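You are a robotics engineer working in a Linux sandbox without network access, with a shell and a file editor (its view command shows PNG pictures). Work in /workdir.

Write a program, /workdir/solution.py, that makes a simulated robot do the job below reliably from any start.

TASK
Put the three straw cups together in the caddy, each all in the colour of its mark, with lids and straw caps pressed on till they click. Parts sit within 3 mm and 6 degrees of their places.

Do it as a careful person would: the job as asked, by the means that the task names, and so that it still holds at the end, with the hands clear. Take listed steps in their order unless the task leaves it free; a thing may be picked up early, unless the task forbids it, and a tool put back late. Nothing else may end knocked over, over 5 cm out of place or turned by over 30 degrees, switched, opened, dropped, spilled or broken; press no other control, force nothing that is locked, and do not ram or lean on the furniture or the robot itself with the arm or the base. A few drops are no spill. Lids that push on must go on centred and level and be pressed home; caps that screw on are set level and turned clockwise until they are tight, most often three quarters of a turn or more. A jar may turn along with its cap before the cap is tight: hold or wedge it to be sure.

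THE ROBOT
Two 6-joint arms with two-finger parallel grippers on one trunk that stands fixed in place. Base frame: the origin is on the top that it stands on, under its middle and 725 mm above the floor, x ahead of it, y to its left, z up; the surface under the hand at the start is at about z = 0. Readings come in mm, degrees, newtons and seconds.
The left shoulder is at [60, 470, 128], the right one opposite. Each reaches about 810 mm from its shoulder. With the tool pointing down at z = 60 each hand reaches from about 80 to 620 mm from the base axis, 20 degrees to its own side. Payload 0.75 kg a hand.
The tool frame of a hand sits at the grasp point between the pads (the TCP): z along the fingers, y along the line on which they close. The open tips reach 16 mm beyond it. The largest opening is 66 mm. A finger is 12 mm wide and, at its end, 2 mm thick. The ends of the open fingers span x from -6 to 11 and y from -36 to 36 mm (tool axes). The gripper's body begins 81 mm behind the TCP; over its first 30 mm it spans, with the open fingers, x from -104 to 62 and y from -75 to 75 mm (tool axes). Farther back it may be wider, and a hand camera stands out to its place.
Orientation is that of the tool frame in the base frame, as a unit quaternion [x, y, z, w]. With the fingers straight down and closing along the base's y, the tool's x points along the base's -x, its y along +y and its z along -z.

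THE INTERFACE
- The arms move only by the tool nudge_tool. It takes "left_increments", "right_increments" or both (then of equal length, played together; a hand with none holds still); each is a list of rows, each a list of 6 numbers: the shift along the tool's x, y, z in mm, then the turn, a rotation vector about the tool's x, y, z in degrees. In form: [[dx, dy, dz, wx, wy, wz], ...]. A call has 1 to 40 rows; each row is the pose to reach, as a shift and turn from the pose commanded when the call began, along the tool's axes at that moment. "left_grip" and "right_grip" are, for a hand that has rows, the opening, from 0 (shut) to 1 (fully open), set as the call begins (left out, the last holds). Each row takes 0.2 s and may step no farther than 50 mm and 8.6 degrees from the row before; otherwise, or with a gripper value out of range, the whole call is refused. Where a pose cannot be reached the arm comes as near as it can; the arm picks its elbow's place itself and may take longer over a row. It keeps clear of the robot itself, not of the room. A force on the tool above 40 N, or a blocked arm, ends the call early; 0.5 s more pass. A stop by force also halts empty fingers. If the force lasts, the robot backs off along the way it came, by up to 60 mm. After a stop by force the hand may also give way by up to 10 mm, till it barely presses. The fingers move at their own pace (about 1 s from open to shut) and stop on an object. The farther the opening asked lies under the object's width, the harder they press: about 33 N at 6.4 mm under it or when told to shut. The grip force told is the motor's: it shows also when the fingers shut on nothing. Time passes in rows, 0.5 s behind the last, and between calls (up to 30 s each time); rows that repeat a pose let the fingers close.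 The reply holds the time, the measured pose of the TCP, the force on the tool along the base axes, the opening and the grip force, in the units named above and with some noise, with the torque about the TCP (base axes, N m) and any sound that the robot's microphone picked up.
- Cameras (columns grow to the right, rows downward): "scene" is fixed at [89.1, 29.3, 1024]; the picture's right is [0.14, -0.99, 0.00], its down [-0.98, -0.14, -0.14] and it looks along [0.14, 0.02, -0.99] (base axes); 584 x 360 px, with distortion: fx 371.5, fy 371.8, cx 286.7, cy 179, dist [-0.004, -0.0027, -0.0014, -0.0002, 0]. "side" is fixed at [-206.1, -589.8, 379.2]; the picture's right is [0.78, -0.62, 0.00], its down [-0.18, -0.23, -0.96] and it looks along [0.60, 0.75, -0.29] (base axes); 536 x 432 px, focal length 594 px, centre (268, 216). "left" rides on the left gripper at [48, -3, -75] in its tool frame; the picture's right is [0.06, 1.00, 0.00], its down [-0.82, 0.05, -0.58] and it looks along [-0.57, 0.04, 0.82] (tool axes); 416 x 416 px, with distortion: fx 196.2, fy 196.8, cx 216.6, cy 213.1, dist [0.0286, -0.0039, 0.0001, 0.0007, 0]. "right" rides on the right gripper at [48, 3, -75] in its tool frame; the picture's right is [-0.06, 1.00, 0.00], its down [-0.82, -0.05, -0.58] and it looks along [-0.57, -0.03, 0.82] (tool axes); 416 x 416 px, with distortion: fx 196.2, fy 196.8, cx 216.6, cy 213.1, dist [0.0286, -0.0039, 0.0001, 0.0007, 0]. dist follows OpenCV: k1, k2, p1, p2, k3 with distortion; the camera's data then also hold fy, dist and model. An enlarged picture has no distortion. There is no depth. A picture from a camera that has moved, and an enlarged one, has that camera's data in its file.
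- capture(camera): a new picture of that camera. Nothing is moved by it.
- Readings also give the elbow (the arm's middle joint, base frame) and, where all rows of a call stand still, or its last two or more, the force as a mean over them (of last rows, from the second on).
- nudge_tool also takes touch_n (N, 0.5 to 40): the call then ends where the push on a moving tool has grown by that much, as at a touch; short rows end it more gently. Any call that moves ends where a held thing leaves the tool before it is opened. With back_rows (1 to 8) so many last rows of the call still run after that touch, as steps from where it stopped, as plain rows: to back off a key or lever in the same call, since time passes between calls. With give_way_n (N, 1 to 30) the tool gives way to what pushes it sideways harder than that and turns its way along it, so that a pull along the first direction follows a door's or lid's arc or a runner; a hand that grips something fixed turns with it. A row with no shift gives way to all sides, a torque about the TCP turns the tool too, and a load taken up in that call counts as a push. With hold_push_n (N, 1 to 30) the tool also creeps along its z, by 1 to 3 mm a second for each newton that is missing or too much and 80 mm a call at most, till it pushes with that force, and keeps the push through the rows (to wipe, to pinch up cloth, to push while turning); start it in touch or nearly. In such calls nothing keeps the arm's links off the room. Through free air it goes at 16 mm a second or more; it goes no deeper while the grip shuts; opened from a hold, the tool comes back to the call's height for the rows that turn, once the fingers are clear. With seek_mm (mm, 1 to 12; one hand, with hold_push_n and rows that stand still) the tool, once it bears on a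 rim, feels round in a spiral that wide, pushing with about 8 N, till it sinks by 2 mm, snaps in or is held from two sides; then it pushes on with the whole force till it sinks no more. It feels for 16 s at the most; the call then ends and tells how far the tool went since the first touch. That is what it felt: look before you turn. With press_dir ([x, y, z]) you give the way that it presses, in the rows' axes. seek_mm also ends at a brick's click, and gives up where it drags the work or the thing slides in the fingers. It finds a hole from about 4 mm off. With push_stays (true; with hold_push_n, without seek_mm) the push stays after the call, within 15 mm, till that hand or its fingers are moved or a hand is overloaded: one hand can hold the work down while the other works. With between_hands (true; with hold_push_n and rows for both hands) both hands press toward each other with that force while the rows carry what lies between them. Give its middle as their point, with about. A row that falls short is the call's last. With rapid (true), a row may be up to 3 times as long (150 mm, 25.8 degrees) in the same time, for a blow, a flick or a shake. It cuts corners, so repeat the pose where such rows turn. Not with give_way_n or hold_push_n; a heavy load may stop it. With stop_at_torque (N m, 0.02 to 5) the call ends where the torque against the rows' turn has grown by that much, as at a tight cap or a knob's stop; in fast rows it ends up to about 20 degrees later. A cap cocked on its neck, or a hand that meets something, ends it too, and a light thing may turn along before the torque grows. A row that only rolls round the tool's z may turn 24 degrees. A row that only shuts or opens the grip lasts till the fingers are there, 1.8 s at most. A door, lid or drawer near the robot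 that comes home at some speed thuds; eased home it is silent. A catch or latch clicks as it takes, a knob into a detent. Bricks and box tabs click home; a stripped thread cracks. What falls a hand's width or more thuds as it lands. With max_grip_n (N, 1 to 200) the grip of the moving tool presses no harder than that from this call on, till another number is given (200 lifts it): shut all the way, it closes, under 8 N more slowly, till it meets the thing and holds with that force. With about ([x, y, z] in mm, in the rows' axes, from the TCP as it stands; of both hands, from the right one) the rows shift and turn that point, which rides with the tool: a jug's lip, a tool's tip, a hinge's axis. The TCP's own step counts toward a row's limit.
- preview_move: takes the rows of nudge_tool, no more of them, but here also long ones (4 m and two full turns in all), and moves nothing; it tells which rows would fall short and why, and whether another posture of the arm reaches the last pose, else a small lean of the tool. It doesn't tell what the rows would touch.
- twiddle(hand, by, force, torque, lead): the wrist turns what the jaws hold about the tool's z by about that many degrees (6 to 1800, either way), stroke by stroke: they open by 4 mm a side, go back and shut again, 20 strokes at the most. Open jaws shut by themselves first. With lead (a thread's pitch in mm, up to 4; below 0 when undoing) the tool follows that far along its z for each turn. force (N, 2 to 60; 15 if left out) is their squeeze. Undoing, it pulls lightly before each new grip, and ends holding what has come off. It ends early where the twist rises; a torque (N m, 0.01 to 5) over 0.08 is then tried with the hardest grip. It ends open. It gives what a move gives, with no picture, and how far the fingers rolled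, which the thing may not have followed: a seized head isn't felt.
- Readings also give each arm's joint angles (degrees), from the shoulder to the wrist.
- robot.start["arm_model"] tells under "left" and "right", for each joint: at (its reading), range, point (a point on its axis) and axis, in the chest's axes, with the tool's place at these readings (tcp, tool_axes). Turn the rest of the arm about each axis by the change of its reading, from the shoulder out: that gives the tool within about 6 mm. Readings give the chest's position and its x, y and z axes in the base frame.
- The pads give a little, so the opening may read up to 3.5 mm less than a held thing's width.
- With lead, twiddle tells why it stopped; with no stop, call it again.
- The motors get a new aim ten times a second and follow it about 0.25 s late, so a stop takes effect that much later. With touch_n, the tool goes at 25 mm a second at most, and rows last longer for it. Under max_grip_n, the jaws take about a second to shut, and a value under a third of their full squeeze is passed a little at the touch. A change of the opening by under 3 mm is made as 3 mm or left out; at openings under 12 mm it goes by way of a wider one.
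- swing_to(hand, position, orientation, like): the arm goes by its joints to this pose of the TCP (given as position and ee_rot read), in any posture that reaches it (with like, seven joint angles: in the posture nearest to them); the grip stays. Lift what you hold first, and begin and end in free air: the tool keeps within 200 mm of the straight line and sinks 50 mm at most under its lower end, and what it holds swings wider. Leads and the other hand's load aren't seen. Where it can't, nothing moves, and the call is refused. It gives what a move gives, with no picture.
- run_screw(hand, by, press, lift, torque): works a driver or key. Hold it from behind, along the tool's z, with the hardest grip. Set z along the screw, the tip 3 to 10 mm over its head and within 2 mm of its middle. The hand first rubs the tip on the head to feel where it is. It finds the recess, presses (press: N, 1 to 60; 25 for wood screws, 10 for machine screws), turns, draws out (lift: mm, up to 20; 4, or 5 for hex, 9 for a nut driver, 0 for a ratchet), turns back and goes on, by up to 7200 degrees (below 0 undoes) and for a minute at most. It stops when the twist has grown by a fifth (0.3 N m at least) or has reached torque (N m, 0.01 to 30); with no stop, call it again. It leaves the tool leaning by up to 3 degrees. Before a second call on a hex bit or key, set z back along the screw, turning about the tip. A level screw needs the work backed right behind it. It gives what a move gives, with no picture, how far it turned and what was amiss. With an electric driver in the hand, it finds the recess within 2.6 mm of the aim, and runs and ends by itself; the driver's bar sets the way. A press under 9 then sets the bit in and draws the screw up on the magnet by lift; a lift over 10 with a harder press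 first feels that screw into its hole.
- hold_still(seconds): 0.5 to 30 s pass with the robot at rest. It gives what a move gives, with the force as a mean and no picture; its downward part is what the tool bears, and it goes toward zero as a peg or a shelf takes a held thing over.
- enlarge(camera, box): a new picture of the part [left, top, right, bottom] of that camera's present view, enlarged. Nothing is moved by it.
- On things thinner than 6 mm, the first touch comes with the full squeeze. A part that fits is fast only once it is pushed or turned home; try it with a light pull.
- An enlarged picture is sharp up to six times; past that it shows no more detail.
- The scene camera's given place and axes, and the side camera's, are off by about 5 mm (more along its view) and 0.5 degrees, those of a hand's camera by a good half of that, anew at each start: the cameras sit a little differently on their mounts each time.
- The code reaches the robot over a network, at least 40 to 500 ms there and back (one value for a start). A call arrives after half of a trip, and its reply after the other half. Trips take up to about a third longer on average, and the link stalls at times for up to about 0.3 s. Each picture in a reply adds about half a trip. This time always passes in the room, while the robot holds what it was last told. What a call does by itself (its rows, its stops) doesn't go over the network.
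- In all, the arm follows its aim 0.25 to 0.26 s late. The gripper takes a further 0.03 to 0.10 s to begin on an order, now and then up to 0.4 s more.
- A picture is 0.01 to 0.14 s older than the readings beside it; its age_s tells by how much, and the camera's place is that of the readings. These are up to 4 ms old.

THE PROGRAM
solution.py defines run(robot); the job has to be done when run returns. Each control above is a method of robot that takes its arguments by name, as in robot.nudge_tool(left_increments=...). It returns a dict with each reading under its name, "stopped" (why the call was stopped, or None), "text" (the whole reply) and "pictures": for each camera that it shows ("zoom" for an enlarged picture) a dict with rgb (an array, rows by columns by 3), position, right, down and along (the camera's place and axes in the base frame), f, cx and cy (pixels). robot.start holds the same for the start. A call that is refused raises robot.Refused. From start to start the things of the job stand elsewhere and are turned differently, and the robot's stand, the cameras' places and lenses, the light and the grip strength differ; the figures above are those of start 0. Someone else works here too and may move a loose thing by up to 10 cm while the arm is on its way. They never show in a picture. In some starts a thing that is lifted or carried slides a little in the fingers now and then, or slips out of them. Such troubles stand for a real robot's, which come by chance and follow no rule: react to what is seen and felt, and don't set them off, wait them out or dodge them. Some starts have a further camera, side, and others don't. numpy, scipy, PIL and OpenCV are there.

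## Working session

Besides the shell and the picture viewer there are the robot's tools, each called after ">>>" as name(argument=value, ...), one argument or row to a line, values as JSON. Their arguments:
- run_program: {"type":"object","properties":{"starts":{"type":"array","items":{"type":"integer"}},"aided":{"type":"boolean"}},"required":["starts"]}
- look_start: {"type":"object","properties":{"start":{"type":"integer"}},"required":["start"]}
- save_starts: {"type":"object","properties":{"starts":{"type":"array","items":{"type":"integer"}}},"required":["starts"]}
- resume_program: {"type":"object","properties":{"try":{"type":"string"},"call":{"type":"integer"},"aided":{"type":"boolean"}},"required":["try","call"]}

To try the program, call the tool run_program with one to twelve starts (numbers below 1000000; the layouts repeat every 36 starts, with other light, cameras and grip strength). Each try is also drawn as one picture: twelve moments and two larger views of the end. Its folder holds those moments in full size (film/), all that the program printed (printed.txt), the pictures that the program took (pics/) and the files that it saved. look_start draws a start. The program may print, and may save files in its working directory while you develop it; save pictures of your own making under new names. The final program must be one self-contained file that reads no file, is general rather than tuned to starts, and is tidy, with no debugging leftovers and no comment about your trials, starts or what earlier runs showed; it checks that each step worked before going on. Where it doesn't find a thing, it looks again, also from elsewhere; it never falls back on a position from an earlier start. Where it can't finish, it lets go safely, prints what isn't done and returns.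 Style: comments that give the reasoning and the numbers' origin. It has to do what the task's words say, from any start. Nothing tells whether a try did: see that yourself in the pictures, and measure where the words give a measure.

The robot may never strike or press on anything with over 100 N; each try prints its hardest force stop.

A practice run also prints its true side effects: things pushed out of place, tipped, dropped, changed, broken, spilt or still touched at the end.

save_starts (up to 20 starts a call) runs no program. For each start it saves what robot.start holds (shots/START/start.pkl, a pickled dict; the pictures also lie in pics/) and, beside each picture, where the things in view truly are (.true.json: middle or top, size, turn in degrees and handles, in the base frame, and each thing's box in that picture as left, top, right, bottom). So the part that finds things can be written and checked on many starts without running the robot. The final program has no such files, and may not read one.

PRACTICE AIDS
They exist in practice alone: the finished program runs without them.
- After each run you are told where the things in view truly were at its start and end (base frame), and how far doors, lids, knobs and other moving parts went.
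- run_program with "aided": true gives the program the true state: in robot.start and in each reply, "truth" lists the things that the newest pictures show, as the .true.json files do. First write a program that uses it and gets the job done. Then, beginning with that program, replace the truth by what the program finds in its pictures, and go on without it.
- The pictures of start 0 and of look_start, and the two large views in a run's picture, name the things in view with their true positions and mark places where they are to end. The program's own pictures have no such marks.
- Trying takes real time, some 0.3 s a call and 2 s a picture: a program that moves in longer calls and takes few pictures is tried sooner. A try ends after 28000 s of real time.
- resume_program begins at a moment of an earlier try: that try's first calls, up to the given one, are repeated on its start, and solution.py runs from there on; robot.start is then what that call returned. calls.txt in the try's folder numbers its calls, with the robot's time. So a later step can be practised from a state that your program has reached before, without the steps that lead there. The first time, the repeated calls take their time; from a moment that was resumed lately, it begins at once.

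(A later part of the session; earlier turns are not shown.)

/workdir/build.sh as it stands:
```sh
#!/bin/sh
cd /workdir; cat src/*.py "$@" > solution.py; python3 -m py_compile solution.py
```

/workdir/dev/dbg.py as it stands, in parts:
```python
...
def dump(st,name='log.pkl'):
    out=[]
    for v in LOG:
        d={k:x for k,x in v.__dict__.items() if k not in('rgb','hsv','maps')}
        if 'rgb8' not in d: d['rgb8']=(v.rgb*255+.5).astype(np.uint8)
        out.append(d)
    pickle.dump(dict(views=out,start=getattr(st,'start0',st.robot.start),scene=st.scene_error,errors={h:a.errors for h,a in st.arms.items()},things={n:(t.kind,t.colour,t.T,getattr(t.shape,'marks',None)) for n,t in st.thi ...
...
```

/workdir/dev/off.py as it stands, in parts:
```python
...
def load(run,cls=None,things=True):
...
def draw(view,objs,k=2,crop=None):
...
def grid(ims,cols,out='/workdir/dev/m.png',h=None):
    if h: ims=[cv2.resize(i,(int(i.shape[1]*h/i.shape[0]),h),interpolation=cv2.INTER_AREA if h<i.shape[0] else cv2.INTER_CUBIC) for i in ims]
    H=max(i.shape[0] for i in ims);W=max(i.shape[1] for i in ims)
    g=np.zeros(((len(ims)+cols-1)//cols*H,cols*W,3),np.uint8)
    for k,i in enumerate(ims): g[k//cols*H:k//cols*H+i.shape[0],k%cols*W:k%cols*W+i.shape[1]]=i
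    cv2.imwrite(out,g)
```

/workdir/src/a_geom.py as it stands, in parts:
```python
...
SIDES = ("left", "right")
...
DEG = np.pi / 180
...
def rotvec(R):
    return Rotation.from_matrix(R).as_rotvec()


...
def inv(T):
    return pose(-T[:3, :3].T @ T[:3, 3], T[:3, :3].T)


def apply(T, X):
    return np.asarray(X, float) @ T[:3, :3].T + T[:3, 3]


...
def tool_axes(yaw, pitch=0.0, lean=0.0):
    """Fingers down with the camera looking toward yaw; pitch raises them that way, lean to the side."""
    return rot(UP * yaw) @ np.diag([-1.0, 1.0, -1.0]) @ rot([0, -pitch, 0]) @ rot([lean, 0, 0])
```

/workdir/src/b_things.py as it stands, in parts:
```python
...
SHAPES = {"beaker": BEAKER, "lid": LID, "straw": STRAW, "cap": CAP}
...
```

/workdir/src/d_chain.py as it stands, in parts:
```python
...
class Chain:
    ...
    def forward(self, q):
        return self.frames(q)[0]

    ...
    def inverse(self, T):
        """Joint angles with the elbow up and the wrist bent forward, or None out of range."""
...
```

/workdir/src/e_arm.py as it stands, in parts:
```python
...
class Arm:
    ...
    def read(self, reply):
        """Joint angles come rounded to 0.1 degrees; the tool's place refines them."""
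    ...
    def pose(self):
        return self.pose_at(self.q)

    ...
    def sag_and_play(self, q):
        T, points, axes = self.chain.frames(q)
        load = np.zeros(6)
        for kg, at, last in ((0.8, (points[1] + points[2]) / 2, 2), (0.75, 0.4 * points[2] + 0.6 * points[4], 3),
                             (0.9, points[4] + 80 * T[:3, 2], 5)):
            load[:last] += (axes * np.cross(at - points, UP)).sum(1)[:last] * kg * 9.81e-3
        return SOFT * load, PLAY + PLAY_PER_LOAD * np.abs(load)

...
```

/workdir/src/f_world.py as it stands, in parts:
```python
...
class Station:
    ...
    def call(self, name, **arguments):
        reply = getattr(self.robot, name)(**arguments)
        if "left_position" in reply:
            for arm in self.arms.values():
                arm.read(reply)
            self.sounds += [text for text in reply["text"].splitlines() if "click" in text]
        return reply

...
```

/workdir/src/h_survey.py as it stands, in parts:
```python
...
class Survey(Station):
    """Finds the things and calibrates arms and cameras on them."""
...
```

```bash
cd /workdir && cat > dev/e7.py <<'EOF'
import pickle
def run(robot):
    st=Survey(robot); log=[]; rng=np.random.default_rng(0)
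    A=st.arms; cmd={}
    def both(qs,tag,n=1,rest=1):
        kw={}
        for h,q in qs.items():
            C=A[h].chain; back=inv(C.forward(cmd[h]))
            rows=[]
            for k in list(range(1,n+1))+[n]*rest:
                D=back@C.forward(cmd[h]+(q-cmd[h])*k/n); rows.append(np.r_[D[:3,3],rotvec(D[:3,:3])/DEG].tolist())
            kw[h+'_increments']=rows; cmd[h]=q
        r=st.call('nudge_tool',**kw)
        if r['stopped']: print(r['stopped'])
        for h in qs: log.append((h,tag,cmd[h].copy(),A[h].q.copy(),A[h].force.copy(),r['t'],A[h].sag_and_play(A[h].q)))
    for pi,(p,yaw,pitch) in enumerate((([330,130,230],-60,65),([290,150,200],-40,0))):
        for h,sg in (('left',1),('right',-1)):
            T=pose(np.array(p)*[1,sg,1],tool_axes(sg*yaw*DEG,pitch*DEG)); q=A[h].chain.inverse(T); print(h,q/DEG)
            r=st.call('swing_to',hand=h,position=T[:3,3].tolist(),orientation=Rotation.from_matrix(T[:3,:3]).as_quat().tolist(),like=np.insert(q/DEG,2,0).tolist())
            cmd[h]=q
        both(dict(cmd),(pi,'start'))
        amp=np.array([.08,.15,.12,.1,.1,.1])*DEG
        for k in [1]*14+[-1]*20+[1]*16:
            both({h:cmd[h]+k*amp for h in SIDES},(pi,'tri'))
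        home=dict(cmd)
        for k in range(40):
            both({h:home[h]+rng.uniform(-1,1,6)*np.array([.6,1.6,1.2,.8,.8,.8])*DEG for h in SIDES},(pi,'rand',k%2),n=1 if k%2 else 5,rest=2)
            if k%10==0:
                st.call('hold_still',seconds=3.0)
                for h in SIDES: log.append((h,(pi,'hold'),cmd[h].copy(),A[h].q.copy(),A[h].force.copy(),0,A[h].sag_and_play(A[h].q)))
    pickle.dump(log,open('log.pkl','wb'))
EOF
./build.sh dev/e7.py
```

```text
(no output)
```

>>> run_program(
  starts=[9],
)

```text
start 9: the program ran to its end; ended at 302 s after 194 calls; force stops 0; side effects: none; picture: runs/012_start9/film.png
truly, at the start (base frame, mm): cup caddy middle [400.0, 87.0, 16.0], turned -95.0 degrees; green beaker middle [260.0, 212.0, 44.0], turned 87.0 degrees; green straw middle [448.0, -189.0, 75.0], turned -8.0 degrees; purple beaker middle [361.0, 297.0, 44.0], turned 74.0 degrees; purple straw middle [349.0, -175.0, 75.0], turned -8.0 degrees; yellow beaker middle [62.0, 106.0, 44.0], turned -163.0 degrees; yellow straw middle [398.0, -182.0, 75.0], turned -8.0 degrees; green beaker lid middle [227.0, -10.0, 11.0], turned -62.0 degrees; green straw cap middle [170.0, -107.0, 9.0], turned -40.0 degrees; purple beaker lid middle [187.0, 82.0, 11.0], turned -96.0 degrees; purple straw cap middle [459.0, -91.0, 9.0], turned -70.0 degrees; yellow beaker lid middle [165.0, 340.0, 11.0], turned 169.0 degrees; yellow straw cap middle [254.0, -91.0, 9.0], turned 64.0 degrees; straw cup leaflet middle [573.0, 152.0, 133.0], turned -90.0 degrees; straw holder middle [398.0, -182.0, 16.0], turned -8.0 degrees; sugared toast stick middle [305.0, -295.0, 18.0], turned -95.0 degrees
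truly, at the end (base frame, mm): cup caddy middle [400.0, 87.0, 16.0], turned -95.0 degrees; green beaker middle [260.0, 212.0, 44.0], turned 87.0 degrees; green straw middle [448.0, -189.0, 75.0], turned -8.0 degrees; purple beaker middle [361.0, 297.0, 44.0], turned 74.0 degrees; purple straw middle [349.0, -175.0, 75.0], turned -8.0 degrees; yellow beaker middle [62.0, 106.0, 44.0], turned -163.0 degrees; yellow straw middle [398.0, -182.0, 75.0], turned -8.0 degrees; green beaker lid middle [227.0, -10.0, 11.0], turned -62.0 degrees; green straw cap middle [170.0, -107.0, 9.0], turned -40.0 degrees; purple beaker lid middle [187.0, 82.0, 11.0], turned -96.0 degrees; purple straw cap middle [459.0, -91.0, 9.0], turned -70.0 degrees; yellow beaker lid middle [165.0, 340.0, 11.0], turned 169.0 degrees; yellow straw cap middle [254.0, -91.0, 9.0], turned 64.0 degrees; straw holder middle [398.0, -182.0, 16.0], turned -8.0 degrees; sugared toast stick middle [305.0, -295.0, 18.0], turned -95.0 degrees; golden toast stick middle [245.0, -295.0, 18.0], turned -86.0 degrees
left [ 45.58777639 -14.76900123 128.11337931  79.93220622  13.25570148
 -85.90240883]
right [ 45.58618838 -14.79429641 128.13594566  79.926943    13.26167247
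 -85.89515207]
left [5.42890205e+01 6.80745402e+00 8.68462770e+01 1.60847365e-03
 8.63952744e+01 1.42466414e+01]
right [5.42928414e+01 6.80455777e+00 8.68443414e+01 1.11900996e-03
 8.63947228e+01 1.42537534e+01]
```

```bash
cd /workdir && cat > dev/t19.py <<'EOF'
import pickle, numpy as np, sys
np.set_printoptions(precision=2,suppress=True,linewidth=200)
L=pickle.load(open('runs/012_start9/log.pkl','rb')); D=np.pi/180
h=sys.argv[1]; pi=int(sys.argv[2])
prev=None
for x in L:
    if x[0]==h and x[1][0]==pi:
        if prev is None: print('sag',x[6][0]/D,'play',x[6][1]/D); prev=x
        print(x[1][1:],'dcmd',(x[2]-prev[2])/D,'dq',(x[3]-prev[3])/D,'lead',(x[2]-x[3]-x[6][0])/D); prev=x
EOF
python3 dev/t19.py right 0
```

```text
sag [ 0.   -0.72 -0.23  0.08 -0.01  0.  ] play [0.13 0.8  0.36 0.15 0.21 0.13]
('start',) dcmd [0. 0. 0. 0. 0. 0.] dq [0. 0. 0. 0. 0. 0.] lead [-0.22 -0.83  0.26  0.16 -0.15  0.02]
('tri',) dcmd [0.08 0.15 0.12 0.1  0.1  0.1 ] dq [-0.   -0.02  0.08 -0.97 -0.02  1.53] lead [-0.14 -0.66  0.29  1.23 -0.04 -1.41]
('tri',) dcmd [0.08 0.15 0.12 0.1  0.1  0.1 ] dq [-0.01 -0.03  0.2   1.48 -0.13 -1.31] lead [-0.05 -0.48  0.22 -0.15  0.19  0.  ]
('tri',) dcmd [0.08 0.15 0.12 0.1  0.1  0.1 ] dq [ 0.21 -0.    0.16  1.21 -0.17 -0.99] lead [-0.19 -0.33  0.18 -1.27  0.46  1.1 ]
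('tri',) dcmd [0.08 0.15 0.12 0.1  0.1  0.1 ] dq [-0.06 -0.02  0.11 -1.    0.47  0.8 ] lead [-0.04 -0.16  0.19 -0.17  0.09  0.39]
('tri',) dcmd [0.08 0.15 0.12 0.1  0.1  0.1 ] dq [-0.    0.01  0.04  0.17  0.1   0.28] lead [ 0.04 -0.02  0.26 -0.25  0.09  0.21]
('tri',) dcmd [0.08 0.15 0.12 0.1  0.1  0.1 ] dq [0.14 0.06 0.28 0.   0.03 0.4 ] lead [-0.02  0.07  0.1  -0.15  0.16 -0.09]
('tri',) dcmd [0.08 0.15 0.12 0.1  0.1  0.1 ] dq [ 0.02 -0.01  0.2   1.87 -0.02 -1.92] lead [ 0.04  0.23  0.02 -1.92  0.28  1.94]
('tri',) dcmd [0.08 0.15 0.12 0.1  0.1  0.1 ] dq [ 0.06 -0.05  0.13 -0.5   0.14  0.6 ] lead [ 0.06  0.43  0.01 -1.32  0.24  1.43]
('tri',) dcmd [0.08 0.15 0.12 0.1  0.1  0.1 ] dq [ 0.19  0.01  0.17  0.74 -0.04 -0.46] lead [-0.05  0.57 -0.04 -1.96  0.38  1.99]
('tri',) dcmd [0.08 0.15 0.12 0.1  0.1  0.1 ] dq [ 0.09 -0.02  0.13 -0.52  0.    0.78] lead [-0.06  0.74 -0.05 -1.34  0.48  1.32]
('tri',) dcmd [0.08 0.15 0.12 0.1  0.1  0.1 ] dq [ 0.01  0.17  0.   -2.17  0.5   1.92] lead [ 0.02  0.71  0.06  0.93  0.08 -0.51]
('tri',) dcmd [0.08 0.15 0.12 0.1  0.1  0.1 ] dq [ 0.09  0.18 -0.    1.1   0.01 -0.41] lead [ 0.01  0.68  0.18 -0.07  0.17 -0.  ]
('tri',) dcmd [0.08 0.15 0.12 0.1  0.1  0.1 ] dq [ 0.02  0.06  0.34 -0.51  0.04  0.9 ] lead [ 0.07  0.77 -0.03  0.54  0.23 -0.8 ]
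('tri',) dcmd [0.08 0.15 0.12 0.1  0.1  0.1 ] dq [-0.03  0.26  0.16  2.29  0.27 -2.61] lead [ 0.18  0.67 -0.07 -1.65  0.05  1.91]
('tri',) dcmd [-0.08 -0.15 -0.12 -0.1  -0.1  -0.1 ] dq [-0.13 -0.01  0.03 -2.38  0.17  2.31] lead [ 0.23  0.53 -0.22  0.63 -0.21 -0.5 ]
('tri',) dcmd [-0.08 -0.15 -0.12 -0.1  -0.1  -0.1 ] dq [-0.06  0.   -0.01  0.18  0.   -0.52] lead [ 0.2   0.38 -0.33  0.36 -0.32 -0.08]
('tri',) dcmd [-0.08 -0.15 -0.12 -0.1  -0.1  -0.1 ] dq [-0.01  0.01 -0.03 -0.   -0.3   0.  ] lead [ 0.13  0.22 -0.42  0.26 -0.11 -0.19]
('tri',) dcmd [-0.08 -0.15 -0.12 -0.1  -0.1  -0.1 ] dq [-0.   -0.01 -0.02  0.14 -0.   -0.27] lead [ 0.05  0.07 -0.52  0.02 -0.21 -0.02]
('tri',) dcmd [-0.08 -0.15 -0.12 -0.1  -0.1  -0.1 ] dq [-0.03 -0.   -0.03 -0.11 -0.27 -0.02] lead [ 0.01 -0.07 -0.61  0.04 -0.04 -0.1 ]
('tri',) dcmd [-0.08 -0.15 -0.12 -0.1  -0.1  -0.1 ] dq [-0.13 -0.02 -0.05  0.8  -0.01 -1.09] lead [ 0.06 -0.2  -0.68 -0.86 -0.13  0.89]
('tri',) dcmd [-0.08 -0.15 -0.12 -0.1  -0.1  -0.1 ] dq [-0.09 -0.01 -0.2  -0.5  -0.    0.19] lead [ 0.07 -0.35 -0.6  -0.46 -0.23  0.6 ]
('tri',) dcmd [-0.08 -0.15 -0.12 -0.1  -0.1  -0.1 ] dq [-0.01 -0.01 -0.19 -0.7  -0.2   0.72] lead [ 0.   -0.49 -0.53  0.13 -0.13 -0.21]
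('tri',) dcmd [-0.08 -0.15 -0.12 -0.1  -0.1  -0.1 ] dq [-0.01 -0.04 -0.31 -1.1   0.01  1.09] lead [-0.07 -0.6  -0.34  1.14 -0.23 -1.4 ]
('tri',) dcmd [-0.08 -0.15 -0.12 -0.1  -0.1  -0.1 ] dq [-0.27  0.01 -0.07  1.   -0.11 -1.5 ] lead [ 0.12 -0.76 -0.39  0.04 -0.23 -0.  ]
('tri',) dcmd [-0.08 -0.15 -0.12 -0.1  -0.1  -0.1 ] dq [-0.02 -0.04 -0.11  0.67 -0.01 -1.03] lead [ 0.06 -0.88 -0.41 -0.74 -0.32  0.92]
('tri',) dcmd [-0.08 -0.15 -0.12 -0.1  -0.1  -0.1 ] dq [-0.01 -0.06 -0.06  0.5  -0.27 -0.51] lead [-0.02 -0.97 -0.46 -1.33 -0.14  1.33]
('tri',) dcmd [-0.08 -0.15 -0.12 -0.1  -0.1  -0.1 ] dq [ 0.01 -0.14 -0.12 -2.28 -0.02  2.22] lead [-0.1  -0.98 -0.46  0.85 -0.22 -0.99]
('tri',) dcmd [-0.08 -0.15 -0.12 -0.1  -0.1  -0.1 ] dq [-0.03 -0.16 -0.07  1.21 -0.31 -1.59] lead [-0.15 -0.97 -0.51 -0.46 -0.01  0.5 ]
('tri',) dcmd [-0.08 -0.15 -0.12 -0.1  -0.1  -0.1 ] dq [-0.07 -0.04 -0.16 -0.84 -0.16  0.67] lead [-0.16 -1.08 -0.47  0.27  0.05 -0.27]
('tri',) dcmd [-0.08 -0.15 -0.12 -0.1  -0.1  -0.1 ] dq [-0.18 -0.21 -0.16  1.73 -0.03 -2.17] lead [-0.06 -1.02 -0.43 -1.56 -0.02  1.8 ]
('tri',) dcmd [-0.08 -0.15 -0.12 -0.1  -0.1  -0.1 ] dq [-0.09 -0.36 -0.07 -1.23 -0.28  1.27] lead [-0.05 -0.82 -0.48 -0.43  0.16  0.43]
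('tri',) dcmd [-0.08 -0.15 -0.12 -0.1  -0.1  -0.1 ] dq [ 0.01 -0.2  -0.07 -0.66 -0.03  0.53] lead [-0.14 -0.78 -0.53  0.13  0.09 -0.2 ]
('tri',) dcmd [-0.08 -0.15 -0.12 -0.1  -0.1  -0.1 ] dq [-0.   -0.1  -0.02  0.38 -0.01 -0.61] lead [-0.22 -0.83 -0.63 -0.35  0.    0.31]
('tri',) dcmd [-0.08 -0.15 -0.12 -0.1  -0.1  -0.1 ] dq [-0.11 -0.07 -0.13 -0.79 -0.19  0.71] lead [-0.2  -0.91 -0.62  0.35  0.1  -0.5 ]
('tri',) dcmd [0.08 0.15 0.12 0.1  0.1  0.1 ] dq [ 0.02 -0.05 -0.05  0.4  -0.05 -0.2 ] lead [-0.14 -0.71 -0.45  0.05  0.24 -0.2 ]
('tri',) dcmd [0.08 0.15 0.12 0.1  0.1  0.1 ] dq [-0.04 -0.04 -0.02  1.2   0.06 -0.99] lead [-0.02 -0.52 -0.3  -1.05  0.28  0.9 ]
('tri',) dcmd [0.08 0.15 0.12 0.1  0.1  0.1 ] dq [-0.11  0.01 -0.01 -1.21  0.69  1.19] lead [ 0.17 -0.38 -0.17  0.25 -0.3  -0.19]
('tri',) dcmd [0.08 0.15 0.12 0.1  0.1  0.1 ] dq [-0.   -0.02  0.    0.31 -0.09 -0.1 ] lead [ 0.25 -0.21 -0.05  0.05 -0.11  0.01]
('tri',) dcmd [0.08 0.15 0.12 0.1  0.1  0.1 ] dq [ 0.02  0.02 -0.05  1.54  0.01 -1.47] lead [ 0.31 -0.08  0.12 -1.39 -0.02  1.58]
('tri',) dcmd [0.08 0.15 0.12 0.1  0.1  0.1 ] dq [ 0.13 -0.04  0.08 -0.51  0.03  1.  ] lead [ 0.26  0.11  0.15 -0.78  0.05  0.68]
('tri',) dcmd [0.08 0.15 0.12 0.1  0.1  0.1 ] dq [ 0.25  0.03  0.15  0.29 -0.01 -0.11] lead [ 0.1   0.23  0.12 -0.97  0.16  0.89]
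('tri',) dcmd [0.08 0.15 0.12 0.1  0.1  0.1 ] dq [ 0.04  0.01  0.03 -1.3   0.29  1.19] lead [ 0.13  0.37  0.22  0.43 -0.02 -0.2 ]
('tri',) dcmd [0.08 0.15 0.12 0.1  0.1  0.1 ] dq [ 0.08  0.04  0.02  0.57  0.03 -0.13] lead [ 0.13  0.48  0.31 -0.04  0.05  0.02]
('tri',) dcmd [0.08 0.15 0.12 0.1  0.1  0.1 ] dq [ 0.22  0.27  0.16 -0.98  0.    1.22] lead [-0.02  0.36  0.27  1.04  0.15 -1.09]
('tri',) dcmd [0.08 0.15 0.12 0.1  0.1  0.1 ] dq [ 0.02  0.01  0.14  0.51 -0.02 -0.28] lead [ 0.04  0.5   0.25  0.63  0.26 -0.72]
('tri',) dcmd [0.08 0.15 0.12 0.1  0.1  0.1 ] dq [ 0.21  0.01  0.24  1.4  -0.01 -1.32] lead [-0.09  0.64  0.14 -0.67  0.37  0.7 ]
('tri',) dcmd [0.08 0.15 0.12 0.1  0.1  0.1 ] dq [ 0.03  0.33  0.05 -0.53  0.38  0.78] lead [-0.04  0.46  0.21 -0.04  0.09  0.02]
('tri',) dcmd [0.08 0.15 0.12 0.1  0.1  0.1 ] dq [-0.02  0.06  0.14  0.93 -0.   -0.88] lead [ 0.07  0.55  0.19 -0.87  0.19  0.99]
('tri',) dcmd [0.08 0.15 0.12 0.1  0.1  0.1 ] dq [ 0.08  0.04  0.13 -1.31  0.01  1.8 ] lead [ 0.07  0.66  0.18  0.53  0.29 -0.7 ]
('tri',) dcmd [0.08 0.15 0.12 0.1  0.1  0.1 ] dq [ 0.16  0.23  0.12  1.6   0.01 -1.6 ] lead [-0.01  0.58  0.18 -0.97  0.37  1.  ]
('rand', 0) dcmd [ 0.13  0.73  0.1   0.7   0.51 -0.8 ] dq [ 0.01  0.74  0.19  1.4   0.6  -1.4 ] lead [ 0.1   0.58  0.09 -1.67  0.27  1.6 ]
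('hold',) dcmd [0. 0. 0. 0. 0. 0.] dq [-0.06  0.04  0.13  0.    0.08  0.01] lead [ 0.16  0.54 -0.05 -1.67  0.18  1.59]
('rand', 1) dcmd [-0.37 -0.98 -1.24 -1.3  -0.23  1.03] dq [-0.38 -0.02 -0.62 -3.28  0.25  2.81] lead [ 0.17 -0.41 -0.67  0.31 -0.3  -0.19]
('rand', 0) dcmd [ 0.47 -0.11  0.26  0.96 -0.23 -0.54] dq [ 0.42  0.01 -0.16 -0.03 -0.16  0.36] lead [ 0.22 -0.53 -0.24  1.29 -0.37 -1.09]
('rand', 1) dcmd [-0.11 -0.16  0.62  0.27 -0.48  0.5 ] dq [ 0.12 -0.02  0.    0.9  -0.68 -0.2 ] lead [-0.01 -0.67  0.37  0.66 -0.17 -0.4 ]
('rand', 0) dcmd [-0.31 -0.6   0.14 -0.15  0.01 -0.91] dq [-0.32 -0.48  0.14 -1.    0.    0.11] lead [-0.01 -0.8   0.37  1.52 -0.17 -1.42]
('rand', 1) dcmd [-0.16  2.53 -0.2  -1.11  0.64  1.4 ] dq [-0.08  0.88  0.26  1.3   0.21 -0.99] lead [-0.09  0.86 -0.1  -0.89  0.26  0.98]
('rand', 0) dcmd [ 0.9  -1.54  0.94  0.63 -0.16 -0.23] dq [ 0.96 -0.01  0.57 -1.2  -0.13  1.9 ] lead [-0.15 -0.67  0.27  0.93  0.23 -1.15]
('rand', 1) dcmd [-0.03  1.63 -1.78  0.59  0.72  0.27] dq [-0.2   0.43 -0.8   1.6   0.9  -1.4 ] lead [ 0.02  0.53 -0.71 -0.09  0.04  0.52]
('rand', 0) dcmd [-0.15 -0.14  0.6  -0.52 -0.86 -0.04] dq [-0.01 -0.02 -0.01 -0.08 -0.91 -0.09] lead [-0.11  0.41 -0.1  -0.52  0.09  0.57]
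('rand', 1) dcmd [-0.05 -1.31  1.59 -0.76  0.64 -1.38] dq [-0.11 -0.23  1.41 -1.15  0.59 -0.74] lead [-0.06 -0.69  0.09 -0.13  0.14 -0.07]
('rand', 0) dcmd [ 0.16 -0.92 -1.93  0.36 -0.41  0.78] dq [ 0.05 -0.79 -1.3   0.23 -0.28  0.63] lead [ 0.04 -0.82 -0.54 -0.    0.02  0.08]
('hold',) dcmd [0. 0. 0. 0. 0. 0.] dq [-0.07 -0.09 -0.19  0.01  0.11  0.01] lead [ 0.11 -0.73 -0.36 -0.01 -0.09  0.07]
('rand', 1) dcmd [ 0.09  0.46  1.03  0.49  0.42 -0.65] dq [ 0.07  0.02  0.02 -1.21  0.03  1.08] lead [ 0.13 -0.29  0.65  1.68  0.3  -1.66]
('rand', 0) dcmd [-1.14 -0.01 -1.14  0.09 -0.92  0.89] dq [-0.59 -0.04  0.05  2.09 -0.81 -0.8 ] lead [-0.42 -0.26 -0.54 -0.31  0.18  0.03]
('rand', 1) dcmd [ 0.57  1.96  1.67 -0.55 -0.01  0.26] dq [ 0.    0.75  1.   -0.81  0.01  0.08] lead [ 0.15  0.95  0.14 -0.04  0.17  0.2 ]
('rand', 0) dcmd [ 0.47 -0.53 -0.26  1.04  1.05 -0.18] dq [0.68 0.15 0.05 0.53 0.77 0.52] lead [-0.06  0.28 -0.17  0.46  0.45 -0.5 ]
('rand', 1) dcmd [-0.58  0.31 -0.26 -0.61 -1.17 -0.36] dq [-0.59  0.02 -0.01 -0.92 -0.57  0.18] lead [-0.05  0.57 -0.42  0.78 -0.15 -1.04]
('rand', 0) dcmd [ 0.7  -1.03 -0.58 -0.63  0.77 -0.53] dq [ 0.44 -0.04 -0.44 -1.    0.48 -0.49] lead [ 0.21 -0.41 -0.56  1.15  0.14 -1.08]
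('rand', 1) dcmd [-0.96 -0.65 -0.62  0.86 -0.94  0.32] dq [-0.59 -0.2  -0.48  2.79 -0.6  -1.51] lead [-0.16 -0.85 -0.69 -0.78 -0.2   0.75]
('rand', 0) dcmd [-0.12 -1.02  1.93 -0.15  0.65 -0.37] dq [-0.22 -0.96  0.72 -2.1   0.36  1.39] lead [-0.06 -0.93  0.52  1.18  0.09 -1.01]
('rand', 1) dcmd [ 0.02  1.63 -1.61  0.28 -0.01  1.32] dq [-0.03  0.2  -0.45  1.35  0.03  0.25] lead [-0.01  0.5  -0.64  0.11  0.05  0.06]
('rand', 0) dcmd [ 0.67  1.07 -0.32  0.04 -0.17 -1.06] dq [ 0.76  0.86 -0.28  0.26 -0.31 -0.74] lead [-0.1   0.72 -0.68 -0.11  0.19 -0.26]
('hold',) dcmd [0. 0. 0. 0. 0. 0.] dq [ 0.06  0.08 -0.23 -0.2  -0.07  0.1 ] lead [-0.16  0.65 -0.45  0.09  0.25 -0.36]
('rand', 1) dcmd [ 0.06 -0.4   1.76 -0.82  0.66 -0.16] dq [ 0.25 -0.01  1.09  1.    0.26 -1.9 ] lead [-0.34  0.25  0.21 -1.73  0.65  1.37]
('rand', 0) dcmd [ 0.04  0.2  -1.58  0.61  0.04  1.21] dq [-0.26  0.05 -1.08 -3.4   0.71  4.9 ] lead [-0.04  0.41 -0.28  2.27 -0.01 -2.32]
('rand', 1) dcmd [ 0.2  -1.2   1.74 -0.   -0.84 -0.34] dq [ 0.08 -0.07  1.31  1.91 -0.79 -2.18] lead [ 0.09 -0.73  0.15  0.36 -0.07 -0.48]
('rand', 0) dcmd [-0.59  0.35 -1.78  0.37  0.62  0.09] dq [-0.47 -0.06 -0.77  0.48  0.51 -0.32] lead [-0.03 -0.31 -0.86  0.25  0.04 -0.07]
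('rand', 1) dcmd [ 0.13  0.73  2.1  -0.93 -0.82 -0.69] dq [ 0.04 -0.02  1.16 -0.16 -0.62 -1.17] lead [ 0.06  0.43  0.07 -0.52 -0.16  0.4 ]
('rand', 0) dcmd [-0.41  0.16 -1.04  0.21  1.16 -0.49] dq [-0.18  0.07 -0.38 -2.01  0.51  1.59] lead [-0.17  0.52 -0.59  1.7   0.5  -1.67]
('rand', 1) dcmd [ 0.9  -2.12 -0.13 -0.74 -1.18  1.28] dq [ 0.62 -0.71 -0.25  1.2  -0.4  -0.7 ] lead [ 0.12 -0.9  -0.46 -0.24 -0.28  0.3 ]
('rand', 0) dcmd [-0.27  1.43  0.24  0.08  0.13 -0.49] dq [-0.08 -0.02 -0.04 -0.33 -0.21 -0.11] lead [-0.07  0.55 -0.18  0.17  0.06 -0.08]
('rand', 1) dcmd [-0.7  -1.07  0.25  1.32  0.15 -0.54] dq [-0.63  0.01  0.    1.2   0.02 -0.3 ] lead [-0.14 -0.52  0.07  0.29  0.2  -0.31]
('rand', 0) dcmd [ 0.53 -0.39  0.62 -1.27  0.18  0.25] dq [ 0.48 -0.13  0.47 -1.09  0.1   0.  ] lead [-0.08 -0.78  0.22  0.11  0.28 -0.07]
('hold',) dcmd [0. 0. 0. 0. 0. 0.] dq [ 0.03 -0.02  0.09 -0.01 -0.02 -0.01] lead [-0.11 -0.76  0.12  0.12  0.3  -0.05]
('rand', 1) dcmd [-0.07  0.75 -2.24  0.14  0.79 -0.37] dq [-0.15 -0.05 -1.43  1.1   0.99 -1.5 ] lead [-0.04  0.05 -0.69 -0.84  0.09  1.07]
('rand', 0) dcmd [ 0.38  1.06  1.56  1.15 -0.2   0.03] dq [ 0.24  0.52  0.55  0.71 -0.19  0.72] lead [ 0.1   0.59  0.32 -0.4   0.09  0.38]
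('rand', 1) dcmd [-0.89 -2.41 -0.88  0.12 -0.89  1.04] dq [-0.92 -0.85 -0.01  1.   -0.56  0.1 ] lead [ 0.12 -0.98 -0.55 -1.27 -0.24  1.33]
('rand', 0) dcmd [ 1.07  2.66  1.09 -0.16  0.59 -0.76] dq [ 1.    1.01  0.41 -0.4   0.16 -0.5 ] lead [ 0.19  0.69  0.12 -1.04  0.19  1.06]
('rand', 1) dcmd [-0.37 -0.24 -1.6  -0.42 -0.35  0.41] dq [-0.18  0.01 -0.71 -2.71  0.01  2.59] lead [ 0.    0.43 -0.77  1.25 -0.17 -1.12]
('rand', 0) dcmd [-0.53 -0.21  1.41 -0.69  0.89  0.09] dq [-0.28 -0.01  0.67  1.5   0.32 -1.71] lead [-0.25  0.23 -0.04 -0.95  0.4   0.68]
('rand', 1) dcmd [ 0.58  0.48 -0.04  0.28 -0.63 -0.17] dq [ 0.28 -0.01  0.04 -0.69 -0.22  0.81] lead [ 0.05  0.72 -0.12  0.03 -0.01 -0.3 ]
('rand', 0) dcmd [-0.62 -0.67  0.27  0.38 -0.61 -0.71] dq [-0.69  0.02  0.17  1.09 -0.3  -1.91] lead [ 0.13  0.03 -0.03 -0.68 -0.33  0.9 ]
('rand', 1) dcmd [-0.16  0.44  0.08 -0.33  0.16  0.26] dq [-0.08  0.03  0.13 -1.49 -0.2   1.51] lead [ 0.06  0.44 -0.07  0.48  0.04 -0.35]
```

```bash
cd /workdir && python3 dev/t19.py right 1 | head -75 | cut -c1-170
```

```text
sag [ 0.   -1.06 -0.22  0.    0.    0.  ] play [0.13 0.89 0.36 0.15 0.21 0.13]
('start',) dcmd [0. 0. 0. 0. 0. 0.] dq [0. 0. 0. 0. 0. 0.] lead [ 0.15  0.74 -0.34 -0.17  0.01  0.27]
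('tri',) dcmd [0.08 0.15 0.12 0.1  0.1  0.1 ] dq [ 0.03  0.01 -0.04 -0.   -0.02  0.08] lead [ 0.2   0.88 -0.19 -0.07  0.12  0.29]
('tri',) dcmd [0.08 0.15 0.12 0.1  0.1  0.1 ] dq [ 0.15  0.4  -0.01  0.01  0.12  0.11] lead [ 0.14  0.63 -0.06  0.02  0.11  0.28]
('tri',) dcmd [0.08 0.15 0.12 0.1  0.1  0.1 ] dq [ 0.01  0.03 -0.02  0.    0.01  0.  ] lead [0.21 0.75 0.08 0.12 0.2  0.37]
('tri',) dcmd [0.08 0.15 0.12 0.1  0.1  0.1 ] dq [ 0.17  0.08  0.07  0.02 -0.01  0.12] lead [0.12 0.82 0.14 0.19 0.31 0.35]
('tri',) dcmd [0.08 0.15 0.12 0.1  0.1  0.1 ] dq [0.13 0.19 0.07 0.   0.41 0.61] lead [ 0.07  0.78  0.18  0.29 -0.01 -0.16]
('tri',) dcmd [0.08 0.15 0.12 0.1  0.1  0.1 ] dq [-0.02  0.05  0.03  0.36  0.03 -0.02] lead [ 0.17  0.88  0.28  0.03  0.07 -0.05]
('tri',) dcmd [0.08 0.15 0.12 0.1  0.1  0.1 ] dq [ 0.    0.23  0.28  0.03  0.05 -0.  ] lead [0.25 0.8  0.11 0.1  0.12 0.06]
('tri',) dcmd [0.08 0.15 0.12 0.1  0.1  0.1 ] dq [ 0.12  0.03  0.08 -0.    0.03  0.11] lead [0.21 0.92 0.15 0.2  0.18 0.05]
('tri',) dcmd [0.08 0.15 0.12 0.1  0.1  0.1 ] dq [ 0.15  0.26  0.27 -0.01  0.2   0.17] lead [ 0.14  0.82 -0.01  0.31  0.09 -0.02]
('tri',) dcmd [0.08 0.15 0.12 0.1  0.1  0.1 ] dq [ 0.05  0.02  0.03  0.35 -0.02  0.01] lead [0.17 0.94 0.08 0.06 0.2  0.07]
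('tri',) dcmd [0.08 0.15 0.12 0.1  0.1  0.1 ] dq [-0.01  0.41 -0.   -0.02  0.3  -0.  ] lead [0.25 0.69 0.2  0.18 0.   0.17]
('tri',) dcmd [0.08 0.15 0.12 0.1  0.1  0.1 ] dq [ 0.16 -0.01  0.22 -0.01  0.    0.12] lead [0.17 0.85 0.1  0.29 0.1  0.15]
('tri',) dcmd [0.08 0.15 0.12 0.1  0.1  0.1 ] dq [0.1  0.07 0.02 0.36 0.13 0.09] lead [0.15 0.94 0.2  0.02 0.07 0.16]
('tri',) dcmd [0.08 0.15 0.12 0.1  0.1  0.1 ] dq [ 0.01  0.02  0.07  0.04 -0.02  0.04] lead [0.22 1.06 0.24 0.08 0.19 0.22]
('tri',) dcmd [-0.08 -0.15 -0.12 -0.1  -0.1  -0.1 ] dq [ 0.02  0.14 -0.01 -0.01  0.06 -0.03] lead [ 0.12  0.78  0.13 -0.    0.03  0.15]
('tri',) dcmd [-0.08 -0.15 -0.12 -0.1  -0.1  -0.1 ] dq [ 0.    0.03 -0.02 -0.09  0.15  0.04] lead [ 0.04  0.6   0.03 -0.01 -0.22  0.01]
('tri',) dcmd [-0.08 -0.15 -0.12 -0.1  -0.1  -0.1 ] dq [ 0.01 -0.   -0.1  -0.05  0.06  0.  ] lead [-0.05  0.45  0.01 -0.06 -0.38 -0.09]
('tri',) dcmd [-0.08 -0.15 -0.12 -0.1  -0.1  -0.1 ] dq [-0.01  0.01 -0.05 -0.22  0.04  0.  ] lead [-0.13  0.29 -0.05  0.06 -0.52 -0.2 ]
('tri',) dcmd [-0.08 -0.15 -0.12 -0.1  -0.1  -0.1 ] dq [-0.03 -0.02 -0.05 -0.01 -0.3  -0.04] lead [-0.18  0.16 -0.12 -0.03 -0.32 -0.25]
('tri',) dcmd [-0.08 -0.15 -0.12 -0.1  -0.1  -0.1 ] dq [-0.3   0.05 -0.08 -0.03 -0.03 -0.3 ] lead [ 0.04 -0.04 -0.17 -0.1  -0.39 -0.05]
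('tri',) dcmd [-0.08 -0.15 -0.12 -0.1  -0.1  -0.1 ] dq [-0.03 -0.02 -0.2  -0.24  0.01 -0.  ] lead [-0.01 -0.17 -0.09  0.04 -0.5  -0.15]
('tri',) dcmd [-0.08 -0.15 -0.12 -0.1  -0.1  -0.1 ] dq [-0.02 -0.04 -0.03  0.03 -0.59 -0.01] lead [-0.07 -0.27 -0.18 -0.08 -0.01 -0.24]
('tri',) dcmd [-0.08 -0.15 -0.12 -0.1  -0.1  -0.1 ] dq [-0.05  0.01 -0.08  0.01  0.03 -0.02] lead [-0.1  -0.43 -0.22 -0.19 -0.14 -0.32]
('tri',) dcmd [-0.08 -0.15 -0.12 -0.1  -0.1  -0.1 ] dq [-0.06 -0.02 -0.06 -0.06 -0.13 -0.47] lead [-0.11 -0.56 -0.28 -0.23 -0.11  0.05]
('tri',) dcmd [-0.08 -0.15 -0.12 -0.1  -0.1  -0.1 ] dq [-0.09 -0.02 -0.21 -0.34  0.02 -0.12] lead [-0.11 -0.69 -0.19  0.01 -0.23  0.07]
('tri',) dcmd [-0.08 -0.15 -0.12 -0.1  -0.1  -0.1 ] dq [-0.06 -0.04 -0.04 -0.02 -0.02 -0.02] lead [-0.13 -0.8  -0.27 -0.08 -0.31 -0.01]
('tri',) dcmd [-0.08 -0.15 -0.12 -0.1  -0.1  -0.1 ] dq [-0.19 -0.02 -0.08  0.03 -0.19 -0.16] lead [-0.02 -0.93 -0.31 -0.21 -0.22  0.05]
('tri',) dcmd [-0.08 -0.15 -0.12 -0.1  -0.1  -0.1 ] dq [-0.11 -0.05 -0.17 -0.05  0.   -0.2 ] lead [ 0.01 -1.03 -0.26 -0.26 -0.32  0.16]
('tri',) dcmd [-0.08 -0.15 -0.12 -0.1  -0.1  -0.1 ] dq [-0.17  0.02 -0.21  0.04 -0.02 -0.12] lead [ 0.09 -1.2  -0.16 -0.4  -0.4   0.18]
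('tri',) dcmd [-0.08 -0.15 -0.12 -0.1  -0.1  -0.1 ] dq [-0.   -0.31 -0.04 -0.54 -0.22  0.01] lead [ 0.02 -1.05 -0.24  0.04 -0.28  0.06]
('tri',) dcmd [-0.08 -0.15 -0.12 -0.1  -0.1  -0.1 ] dq [-0.01  0.   -0.3   0.02 -0.01 -0.  ] lead [-0.06 -1.2  -0.06 -0.07 -0.37 -0.03]
('tri',) dcmd [-0.08 -0.15 -0.12 -0.1  -0.1  -0.1 ] dq [-0.14 -0.14 -0.05  0.02  0.03 -0.11] lead [ 0.   -1.21 -0.13 -0.2  -0.5  -0.02]
('tri',) dcmd [-0.08 -0.15 -0.12 -0.1  -0.1  -0.1 ] dq [ 0.01 -0.12 -0.22 -0.   -0.12 -0.06] lead [-0.09 -1.24 -0.03 -0.29 -0.48 -0.06]
('tri',) dcmd [-0.08 -0.15 -0.12 -0.1  -0.1  -0.1 ] dq [-0.1  -0.46 -0.01 -0.11 -0.6  -0.1 ] lead [-0.07 -0.93 -0.14 -0.28  0.03 -0.06]
('tri',) dcmd [0.08 0.15 0.12 0.1  0.1  0.1 ] dq [-0.01 -0.03 -0.04 -0.32 -0.01 -0.03] lead [ 0.02 -0.76  0.02  0.14  0.14  0.07]
('tri',) dcmd [0.08 0.15 0.12 0.1  0.1  0.1 ] dq [-0.   -0.01 -0.03  0.12  0.06 -0.  ] lead [ 0.1  -0.6   0.17  0.12  0.18  0.18]
('tri',) dcmd [0.08 0.15 0.12 0.1  0.1  0.1 ] dq [-0.   -0.03  0.02  0.21  0.38 -0.01] lead [ 0.19 -0.42  0.27  0.01 -0.1   0.28]
('tri',) dcmd [0.08 0.15 0.12 0.1  0.1  0.1 ] dq [ 0.18 -0.03  0.15 -0.    0.02  0.13] lead [ 0.09 -0.24  0.24  0.11 -0.02  0.26]
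('tri',) dcmd [0.08 0.15 0.12 0.1  0.1  0.1 ] dq [ 0.04  0.01  0.02  0.19 -0.01 -0.03] lead [ 0.12 -0.1   0.34  0.02  0.09  0.38]
('tri',) dcmd [0.08 0.15 0.12 0.1  0.1  0.1 ] dq [ 0.08 -0.    0.05  0.29  0.07  0.44] lead [ 0.12  0.06  0.41 -0.17  0.12  0.04]
('tri',) dcmd [0.08 0.15 0.12 0.1  0.1  0.1 ] dq [ 0.14  0.01  0.04 -0.    0.12  0.08] lead [ 0.06  0.19  0.49 -0.06  0.1   0.06]
('tri',) dcmd [0.08 0.15 0.12 0.1  0.1  0.1 ] dq [ 0.03 -0.01  0.2   0.02  0.    0.01] lead [0.11 0.35 0.41 0.01 0.2  0.15]
('tri',) dcmd [0.08 0.15 0.12 0.1  0.1  0.1 ] dq [ 0.06 -0.01  0.05  0.01  0.15  0.09] lead [0.13 0.5  0.48 0.11 0.15 0.17]
('tri',) dcmd [0.08 0.15 0.12 0.1  0.1  0.1 ] dq [0.06 0.01 0.16 0.01 0.05 0.02] lead [0.15 0.64 0.44 0.2  0.2  0.25]
('tri',) dcmd [0.08 0.15 0.12 0.1  0.1  0.1 ] dq [0.12 0.19 0.1  0.38 0.27 0.1 ] lead [ 0.11  0.6   0.46 -0.08  0.03  0.25]
('tri',) dcmd [0.08 0.15 0.12 0.1  0.1  0.1 ] dq [ 0.02  0.02  0.07 -0.01 -0.01 -0.01] lead [0.18 0.73 0.51 0.03 0.13 0.36]
('tri',) dcmd [0.08 0.15 0.12 0.1  0.1  0.1 ] dq [ 0.08  0.28  0.04 -0.02  0.13  0.16] lead [0.17 0.6  0.59 0.14 0.1  0.3 ]
('tri',) dcmd [0.08 0.15 0.12 0.1  0.1  0.1 ] dq [ 0.09  0.11  0.08  0.   -0.03  0.03] lead [0.16 0.64 0.63 0.24 0.23 0.36]
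('tri',) dcmd [0.08 0.15 0.12 0.1  0.1  0.1 ] dq [0.16 0.15 0.07 0.04 0.2  0.23] lead [0.08 0.64 0.68 0.3  0.12 0.23]
('tri',) dcmd [0.08 0.15 0.12 0.1  0.1  0.1 ] dq [0.06 0.03 0.33 0.39 0.02 0.28] lead [0.1  0.77 0.47 0.01 0.21 0.05]
('rand', 0) dcmd [ 0.07 -0.36  0.3   0.15 -0.26 -0.31] dq [0.19 0.06 0.4  0.02 0.03 0.09] lead [-0.02  0.34  0.37  0.13 -0.08 -0.36]
('hold',) dcmd [0. 0. 0. 0. 0. 0.] dq [ 0.04  0.01  0.12 -0.03  0.01 -0.1 ] lead [-0.05  0.33  0.24  0.17 -0.09 -0.25]
('rand', 1) dcmd [-0.16  1.46 -1.3   0.45  0.96 -0.07] dq [ 0.01  1.07 -0.65  0.45  0.76  0.03] lead [-0.22  0.73 -0.4   0.17  0.11 -0.35]
('rand', 0) dcmd [ 0.21 -1.05  1.8  -0.36 -1.11  1.08] dq [ 0.01 -0.    0.52 -0.02 -0.38  0.46] lead [-0.02 -0.32  0.88 -0.17 -0.62  0.27]
('rand', 1) dcmd [-0.55 -1.6  -0.96  0.18  0.58 -0.98] dq [-0.61 -1.07  0.03  0.01 -0.09 -0.66] lead [ 0.04 -0.86 -0.1   0.    0.06 -0.05]
('rand', 0) dcmd [ 0.01  0.59 -0.   -0.4  -0.67  0.73] dq [-0.01 -0.04 -0.02 -0.3  -0.18  0.39] lead [ 0.06 -0.23 -0.08 -0.1  -0.43  0.29]
('rand', 1) dcmd [ 0.15  1.7   0.33  0.62  0.41 -0.6 ] dq [ 0.04  0.78  0.02  0.39 -0.13 -0.22] lead [ 0.17  0.7   0.22  0.13  0.11 -0.09]
('rand', 0) dcmd [ 0.47 -0.52  0.14 -0.01 -0.44 -0.41] dq [ 0.61 -0.01  0.27  0.09 -0.42 -0.18] lead [ 0.03  0.19  0.09  0.03  0.08 -0.32]
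('rand', 1) dcmd [-0.36 -0.3  -0.99 -0.86  0.08  0.21] dq [-0.22  0.02 -0.56 -0.68  0.05 -0.12] lead [-0.11 -0.13 -0.34 -0.15  0.12  0.  ]
('rand', 0) dcmd [-0.35  0.35  1.25  0.7   0.59 -0.24] dq [-0.32  0.01  0.35  0.5   0.82 -0.22] lead [-0.14  0.21  0.56  0.04 -0.11 -0.02]
('rand', 1) dcmd [ 0.8  -0.31 -0.07 -0.77  0.48  0.22] dq [ 0.63 -0.02  0.03 -0.56  0.43  0.31] lead [ 0.04 -0.09  0.47 -0.15 -0.07 -0.11]
('rand', 0) dcmd [-0.77  0.59 -1.69 -0.21 -0.75  0.18] dq [-0.58  0.03 -1.06 -0.44 -0.45  0.19] lead [-0.15  0.48 -0.16  0.07 -0.36 -0.12]
('hold',) dcmd [0. 0. 0. 0. 0. 0.] dq [-0.    0.04 -0.15 -0.02 -0.02 -0.  ] lead [-0.14  0.44 -0.    0.1  -0.35 -0.12]
('rand', 1) dcmd [ 0.03  0.26  1.59  0.39 -0.45  0.46] dq [-0.24 -0.01  1.32  0.49 -0.72  0.02] lead [ 0.13  0.7   0.26 -0.   -0.09  0.31]
('rand', 0) dcmd [ 0.16  0.61 -1.54 -0.39  0.17  0.11] dq [ 0.16  0.55 -0.86 -0.28  0.02  0.19] lead [ 0.13  0.77 -0.42 -0.12  0.06  0.22]
('rand', 1) dcmd [ 0.64 -1.56  2.04  0.67  0.88 -0.87] dq [ 0.78  0.02  1.33  0.44  0.58 -0.11] lead [-0.01 -0.81  0.29  0.11  0.35 -0.53]
('rand', 0) dcmd [ 0.05  1.4  -1.92 -0.95 -0.79  0.34] dq [ 0.1   0.01 -1.28 -0.77 -0.13 -0.12] lead [-0.05  0.58 -0.36 -0.07 -0.31 -0.08]
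('rand', 1) dcmd [-0.56 -2.07  0.53  0.66  1.07  0.09] dq [-0.42 -0.24 -0.02  0.53  0.79  0.04] lead [-0.19 -1.25  0.19  0.05 -0.03 -0.02]
('rand', 0) dcmd [ 0.23  1.77  0.09 -0.28 -0.38  0.03] dq [-0.04 -0.01 -0.01 -0.12 -0.31 -0.01] lead [ 0.08  0.53  0.29 -0.11 -0.1   0.02]
('rand', 1) dcmd [-0.51 -1.82  0.29  0.97 -0.12 -0.32] dq [-0.14 -0.04  0.02  0.66 -0.05 -0.13] lead [-0.29 -1.25  0.56  0.2  -0.17 -0.18]
('rand', 0) dcmd [ 0.68  0.55  0.11 -1.04  0.45 -0.12] dq [ 0.25 -0.21  0.36 -0.55  0.01 -0.09] lead [ 0.14 -0.49  0.31 -0.29  0.26 -0.21]
('rand', 1) dcmd [ 0.29  1.02  0.99  1.19 -0.2  -0.12] dq [ 0.15  0.08  0.85  0.77 -0.02 -0.19] lead [ 0.27  0.45  0.45  0.12  0.08 -0.14]
('rand', 0) dcmd [-0.12 -1.87 -0.95 -0.88 -0.02  0.55] dq [ 0.12 -0.3  -0.04 -0.57  0.    0.34] lead [ 0.02 -1.12 -0.46 -0.18  0.06  0.07]
```

```bash
cd /workdir && ls runs/012_start9/pics | head; cat > dev/t20.py <<'EOF'
exec(open('/workdir/dev/off.py').read())
st,V=load('011')
for v in V[24:]:
    print(v.number,v.camera,v.call,int(v.f[0]),list(getattr(v,'fitted',{})))
EOF
python3 dev/t20.py
```

```text
000_left.json
000_left.png
000_right.json
000_right.png
000_scene.json
000_scene.png
000_side.json
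000_side.png
24 right 44 196 ['caddy', 'green beaker', 'purple beaker', 'yellow beaker', 'green lid', 'purple lid', 'yellow lid', 'green straw', 'purple straw', 'yellow straw', 'green cap', 'purple cap', 'yellow cap']
25 right 46 196 ['caddy', 'green beaker', 'purple beaker', 'yellow beaker', 'green lid', 'purple lid', 'yellow lid', 'green straw', 'purple straw', 'yellow straw', 'green cap', 'purple cap', 'yellow cap']
26 right 48 196 ['caddy', 'green beaker', 'purple beaker', 'yellow beaker', 'green lid', 'purple lid', 'yellow lid', 'green straw', 'purple straw', 'yellow straw', 'green cap', 'purple cap', 'yellow cap']
27 right 50 196 ['caddy', 'green beaker', 'purple beaker', 'yellow beaker', 'green lid', 'purple lid', 'yellow lid', 'green straw', 'purple straw', 'yellow straw', 'green cap', 'purple cap', 'yellow cap']
28 right 52 196 ['caddy', 'green beaker', 'purple beaker', 'yellow beaker', 'green lid', 'purple lid', 'yellow lid', 'green straw', 'purple straw', 'yellow straw', 'green cap', 'purple cap', 'yellow cap']
29 left 58 506 ['green beaker']
30 left 69 399 ['green beaker']
31 left 74 411 ['green beaker']
32 left 80 334 ['green beaker', 'caddy']
33 right 81 751 ['green beaker', 'caddy']
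34 left 85 341 ['green beaker', 'caddy']
35 right 86 827 ['green beaker', 'caddy']
36 left 93 346 ['green beaker', 'caddy']
37 right 94 961 ['green beaker', 'caddy']
38 left 98 434 ['green beaker', 'caddy']
39 right 99 965 ['green beaker', 'caddy']
40 left 103 649 ['green lid']
41 left 108 500 ['green lid']
42 left 114 526 ['green lid']
43 left 120 569 ['green lid', 'green beaker']
44 right 121 810 ['green lid', 'green beaker']
45 left 130 577 ['green lid', 'green beaker']
46 right 131 879 ['green lid', 'green beaker']
47 left 135 572 ['green lid', 'green beaker']
48 right 136 961 ['green lid', 'green beaker']
49 left 146 699 ['green lid', 'green beaker']
50 right 147 985 ['green lid', 'green beaker']
51 right 151 350 ['green straw']
52 right 162 301 ['green straw']
53 right 168 301 ['green straw']
54 right 175 308 ['green straw', 'green lid']
55 left 176 622 ['green straw', 'green lid']
56 right 184 307 ['green straw', 'green lid']
57 left 185 627 ['green straw', 'green lid']
58 right 188 306 ['green straw', 'green lid']
59 left 189 632 ['green straw', 'green lid']
60 right 192 306 ['green straw', 'green lid']
61 left 193 632 ['green straw', 'green lid']
62 right 197 389 ['green straw', 'green lid']
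63 left 198 637 ['green straw', 'green lid']
64 right 202 1056 ['green cap']
65 right 210 764 ['green cap']
66 right 213 838 ['green cap']
67 right 219 353 ['green cap', 'green straw']
68 left 220 678 ['green cap', 'green straw']
```

```bash
cd /workdir && cat > dev/t20.py <<'EOF'
exec(open('/workdir/dev/off.py').read())
st,V=load('011')
ims=[]
for n in (42,43,44,49,50,57):
    v=V[n]; objs=[(SHAPES[k.split()[1]],T,'green') for k,T in v.fitted.items()]
    T=v.fitted['green lid']
    ims.append(draw(v,objs,3,(apply(T,[0,0,10]),42)))
grid(ims,3,h=560)
EOF
python3 dev/t20.py
```

```text
(no output)
```

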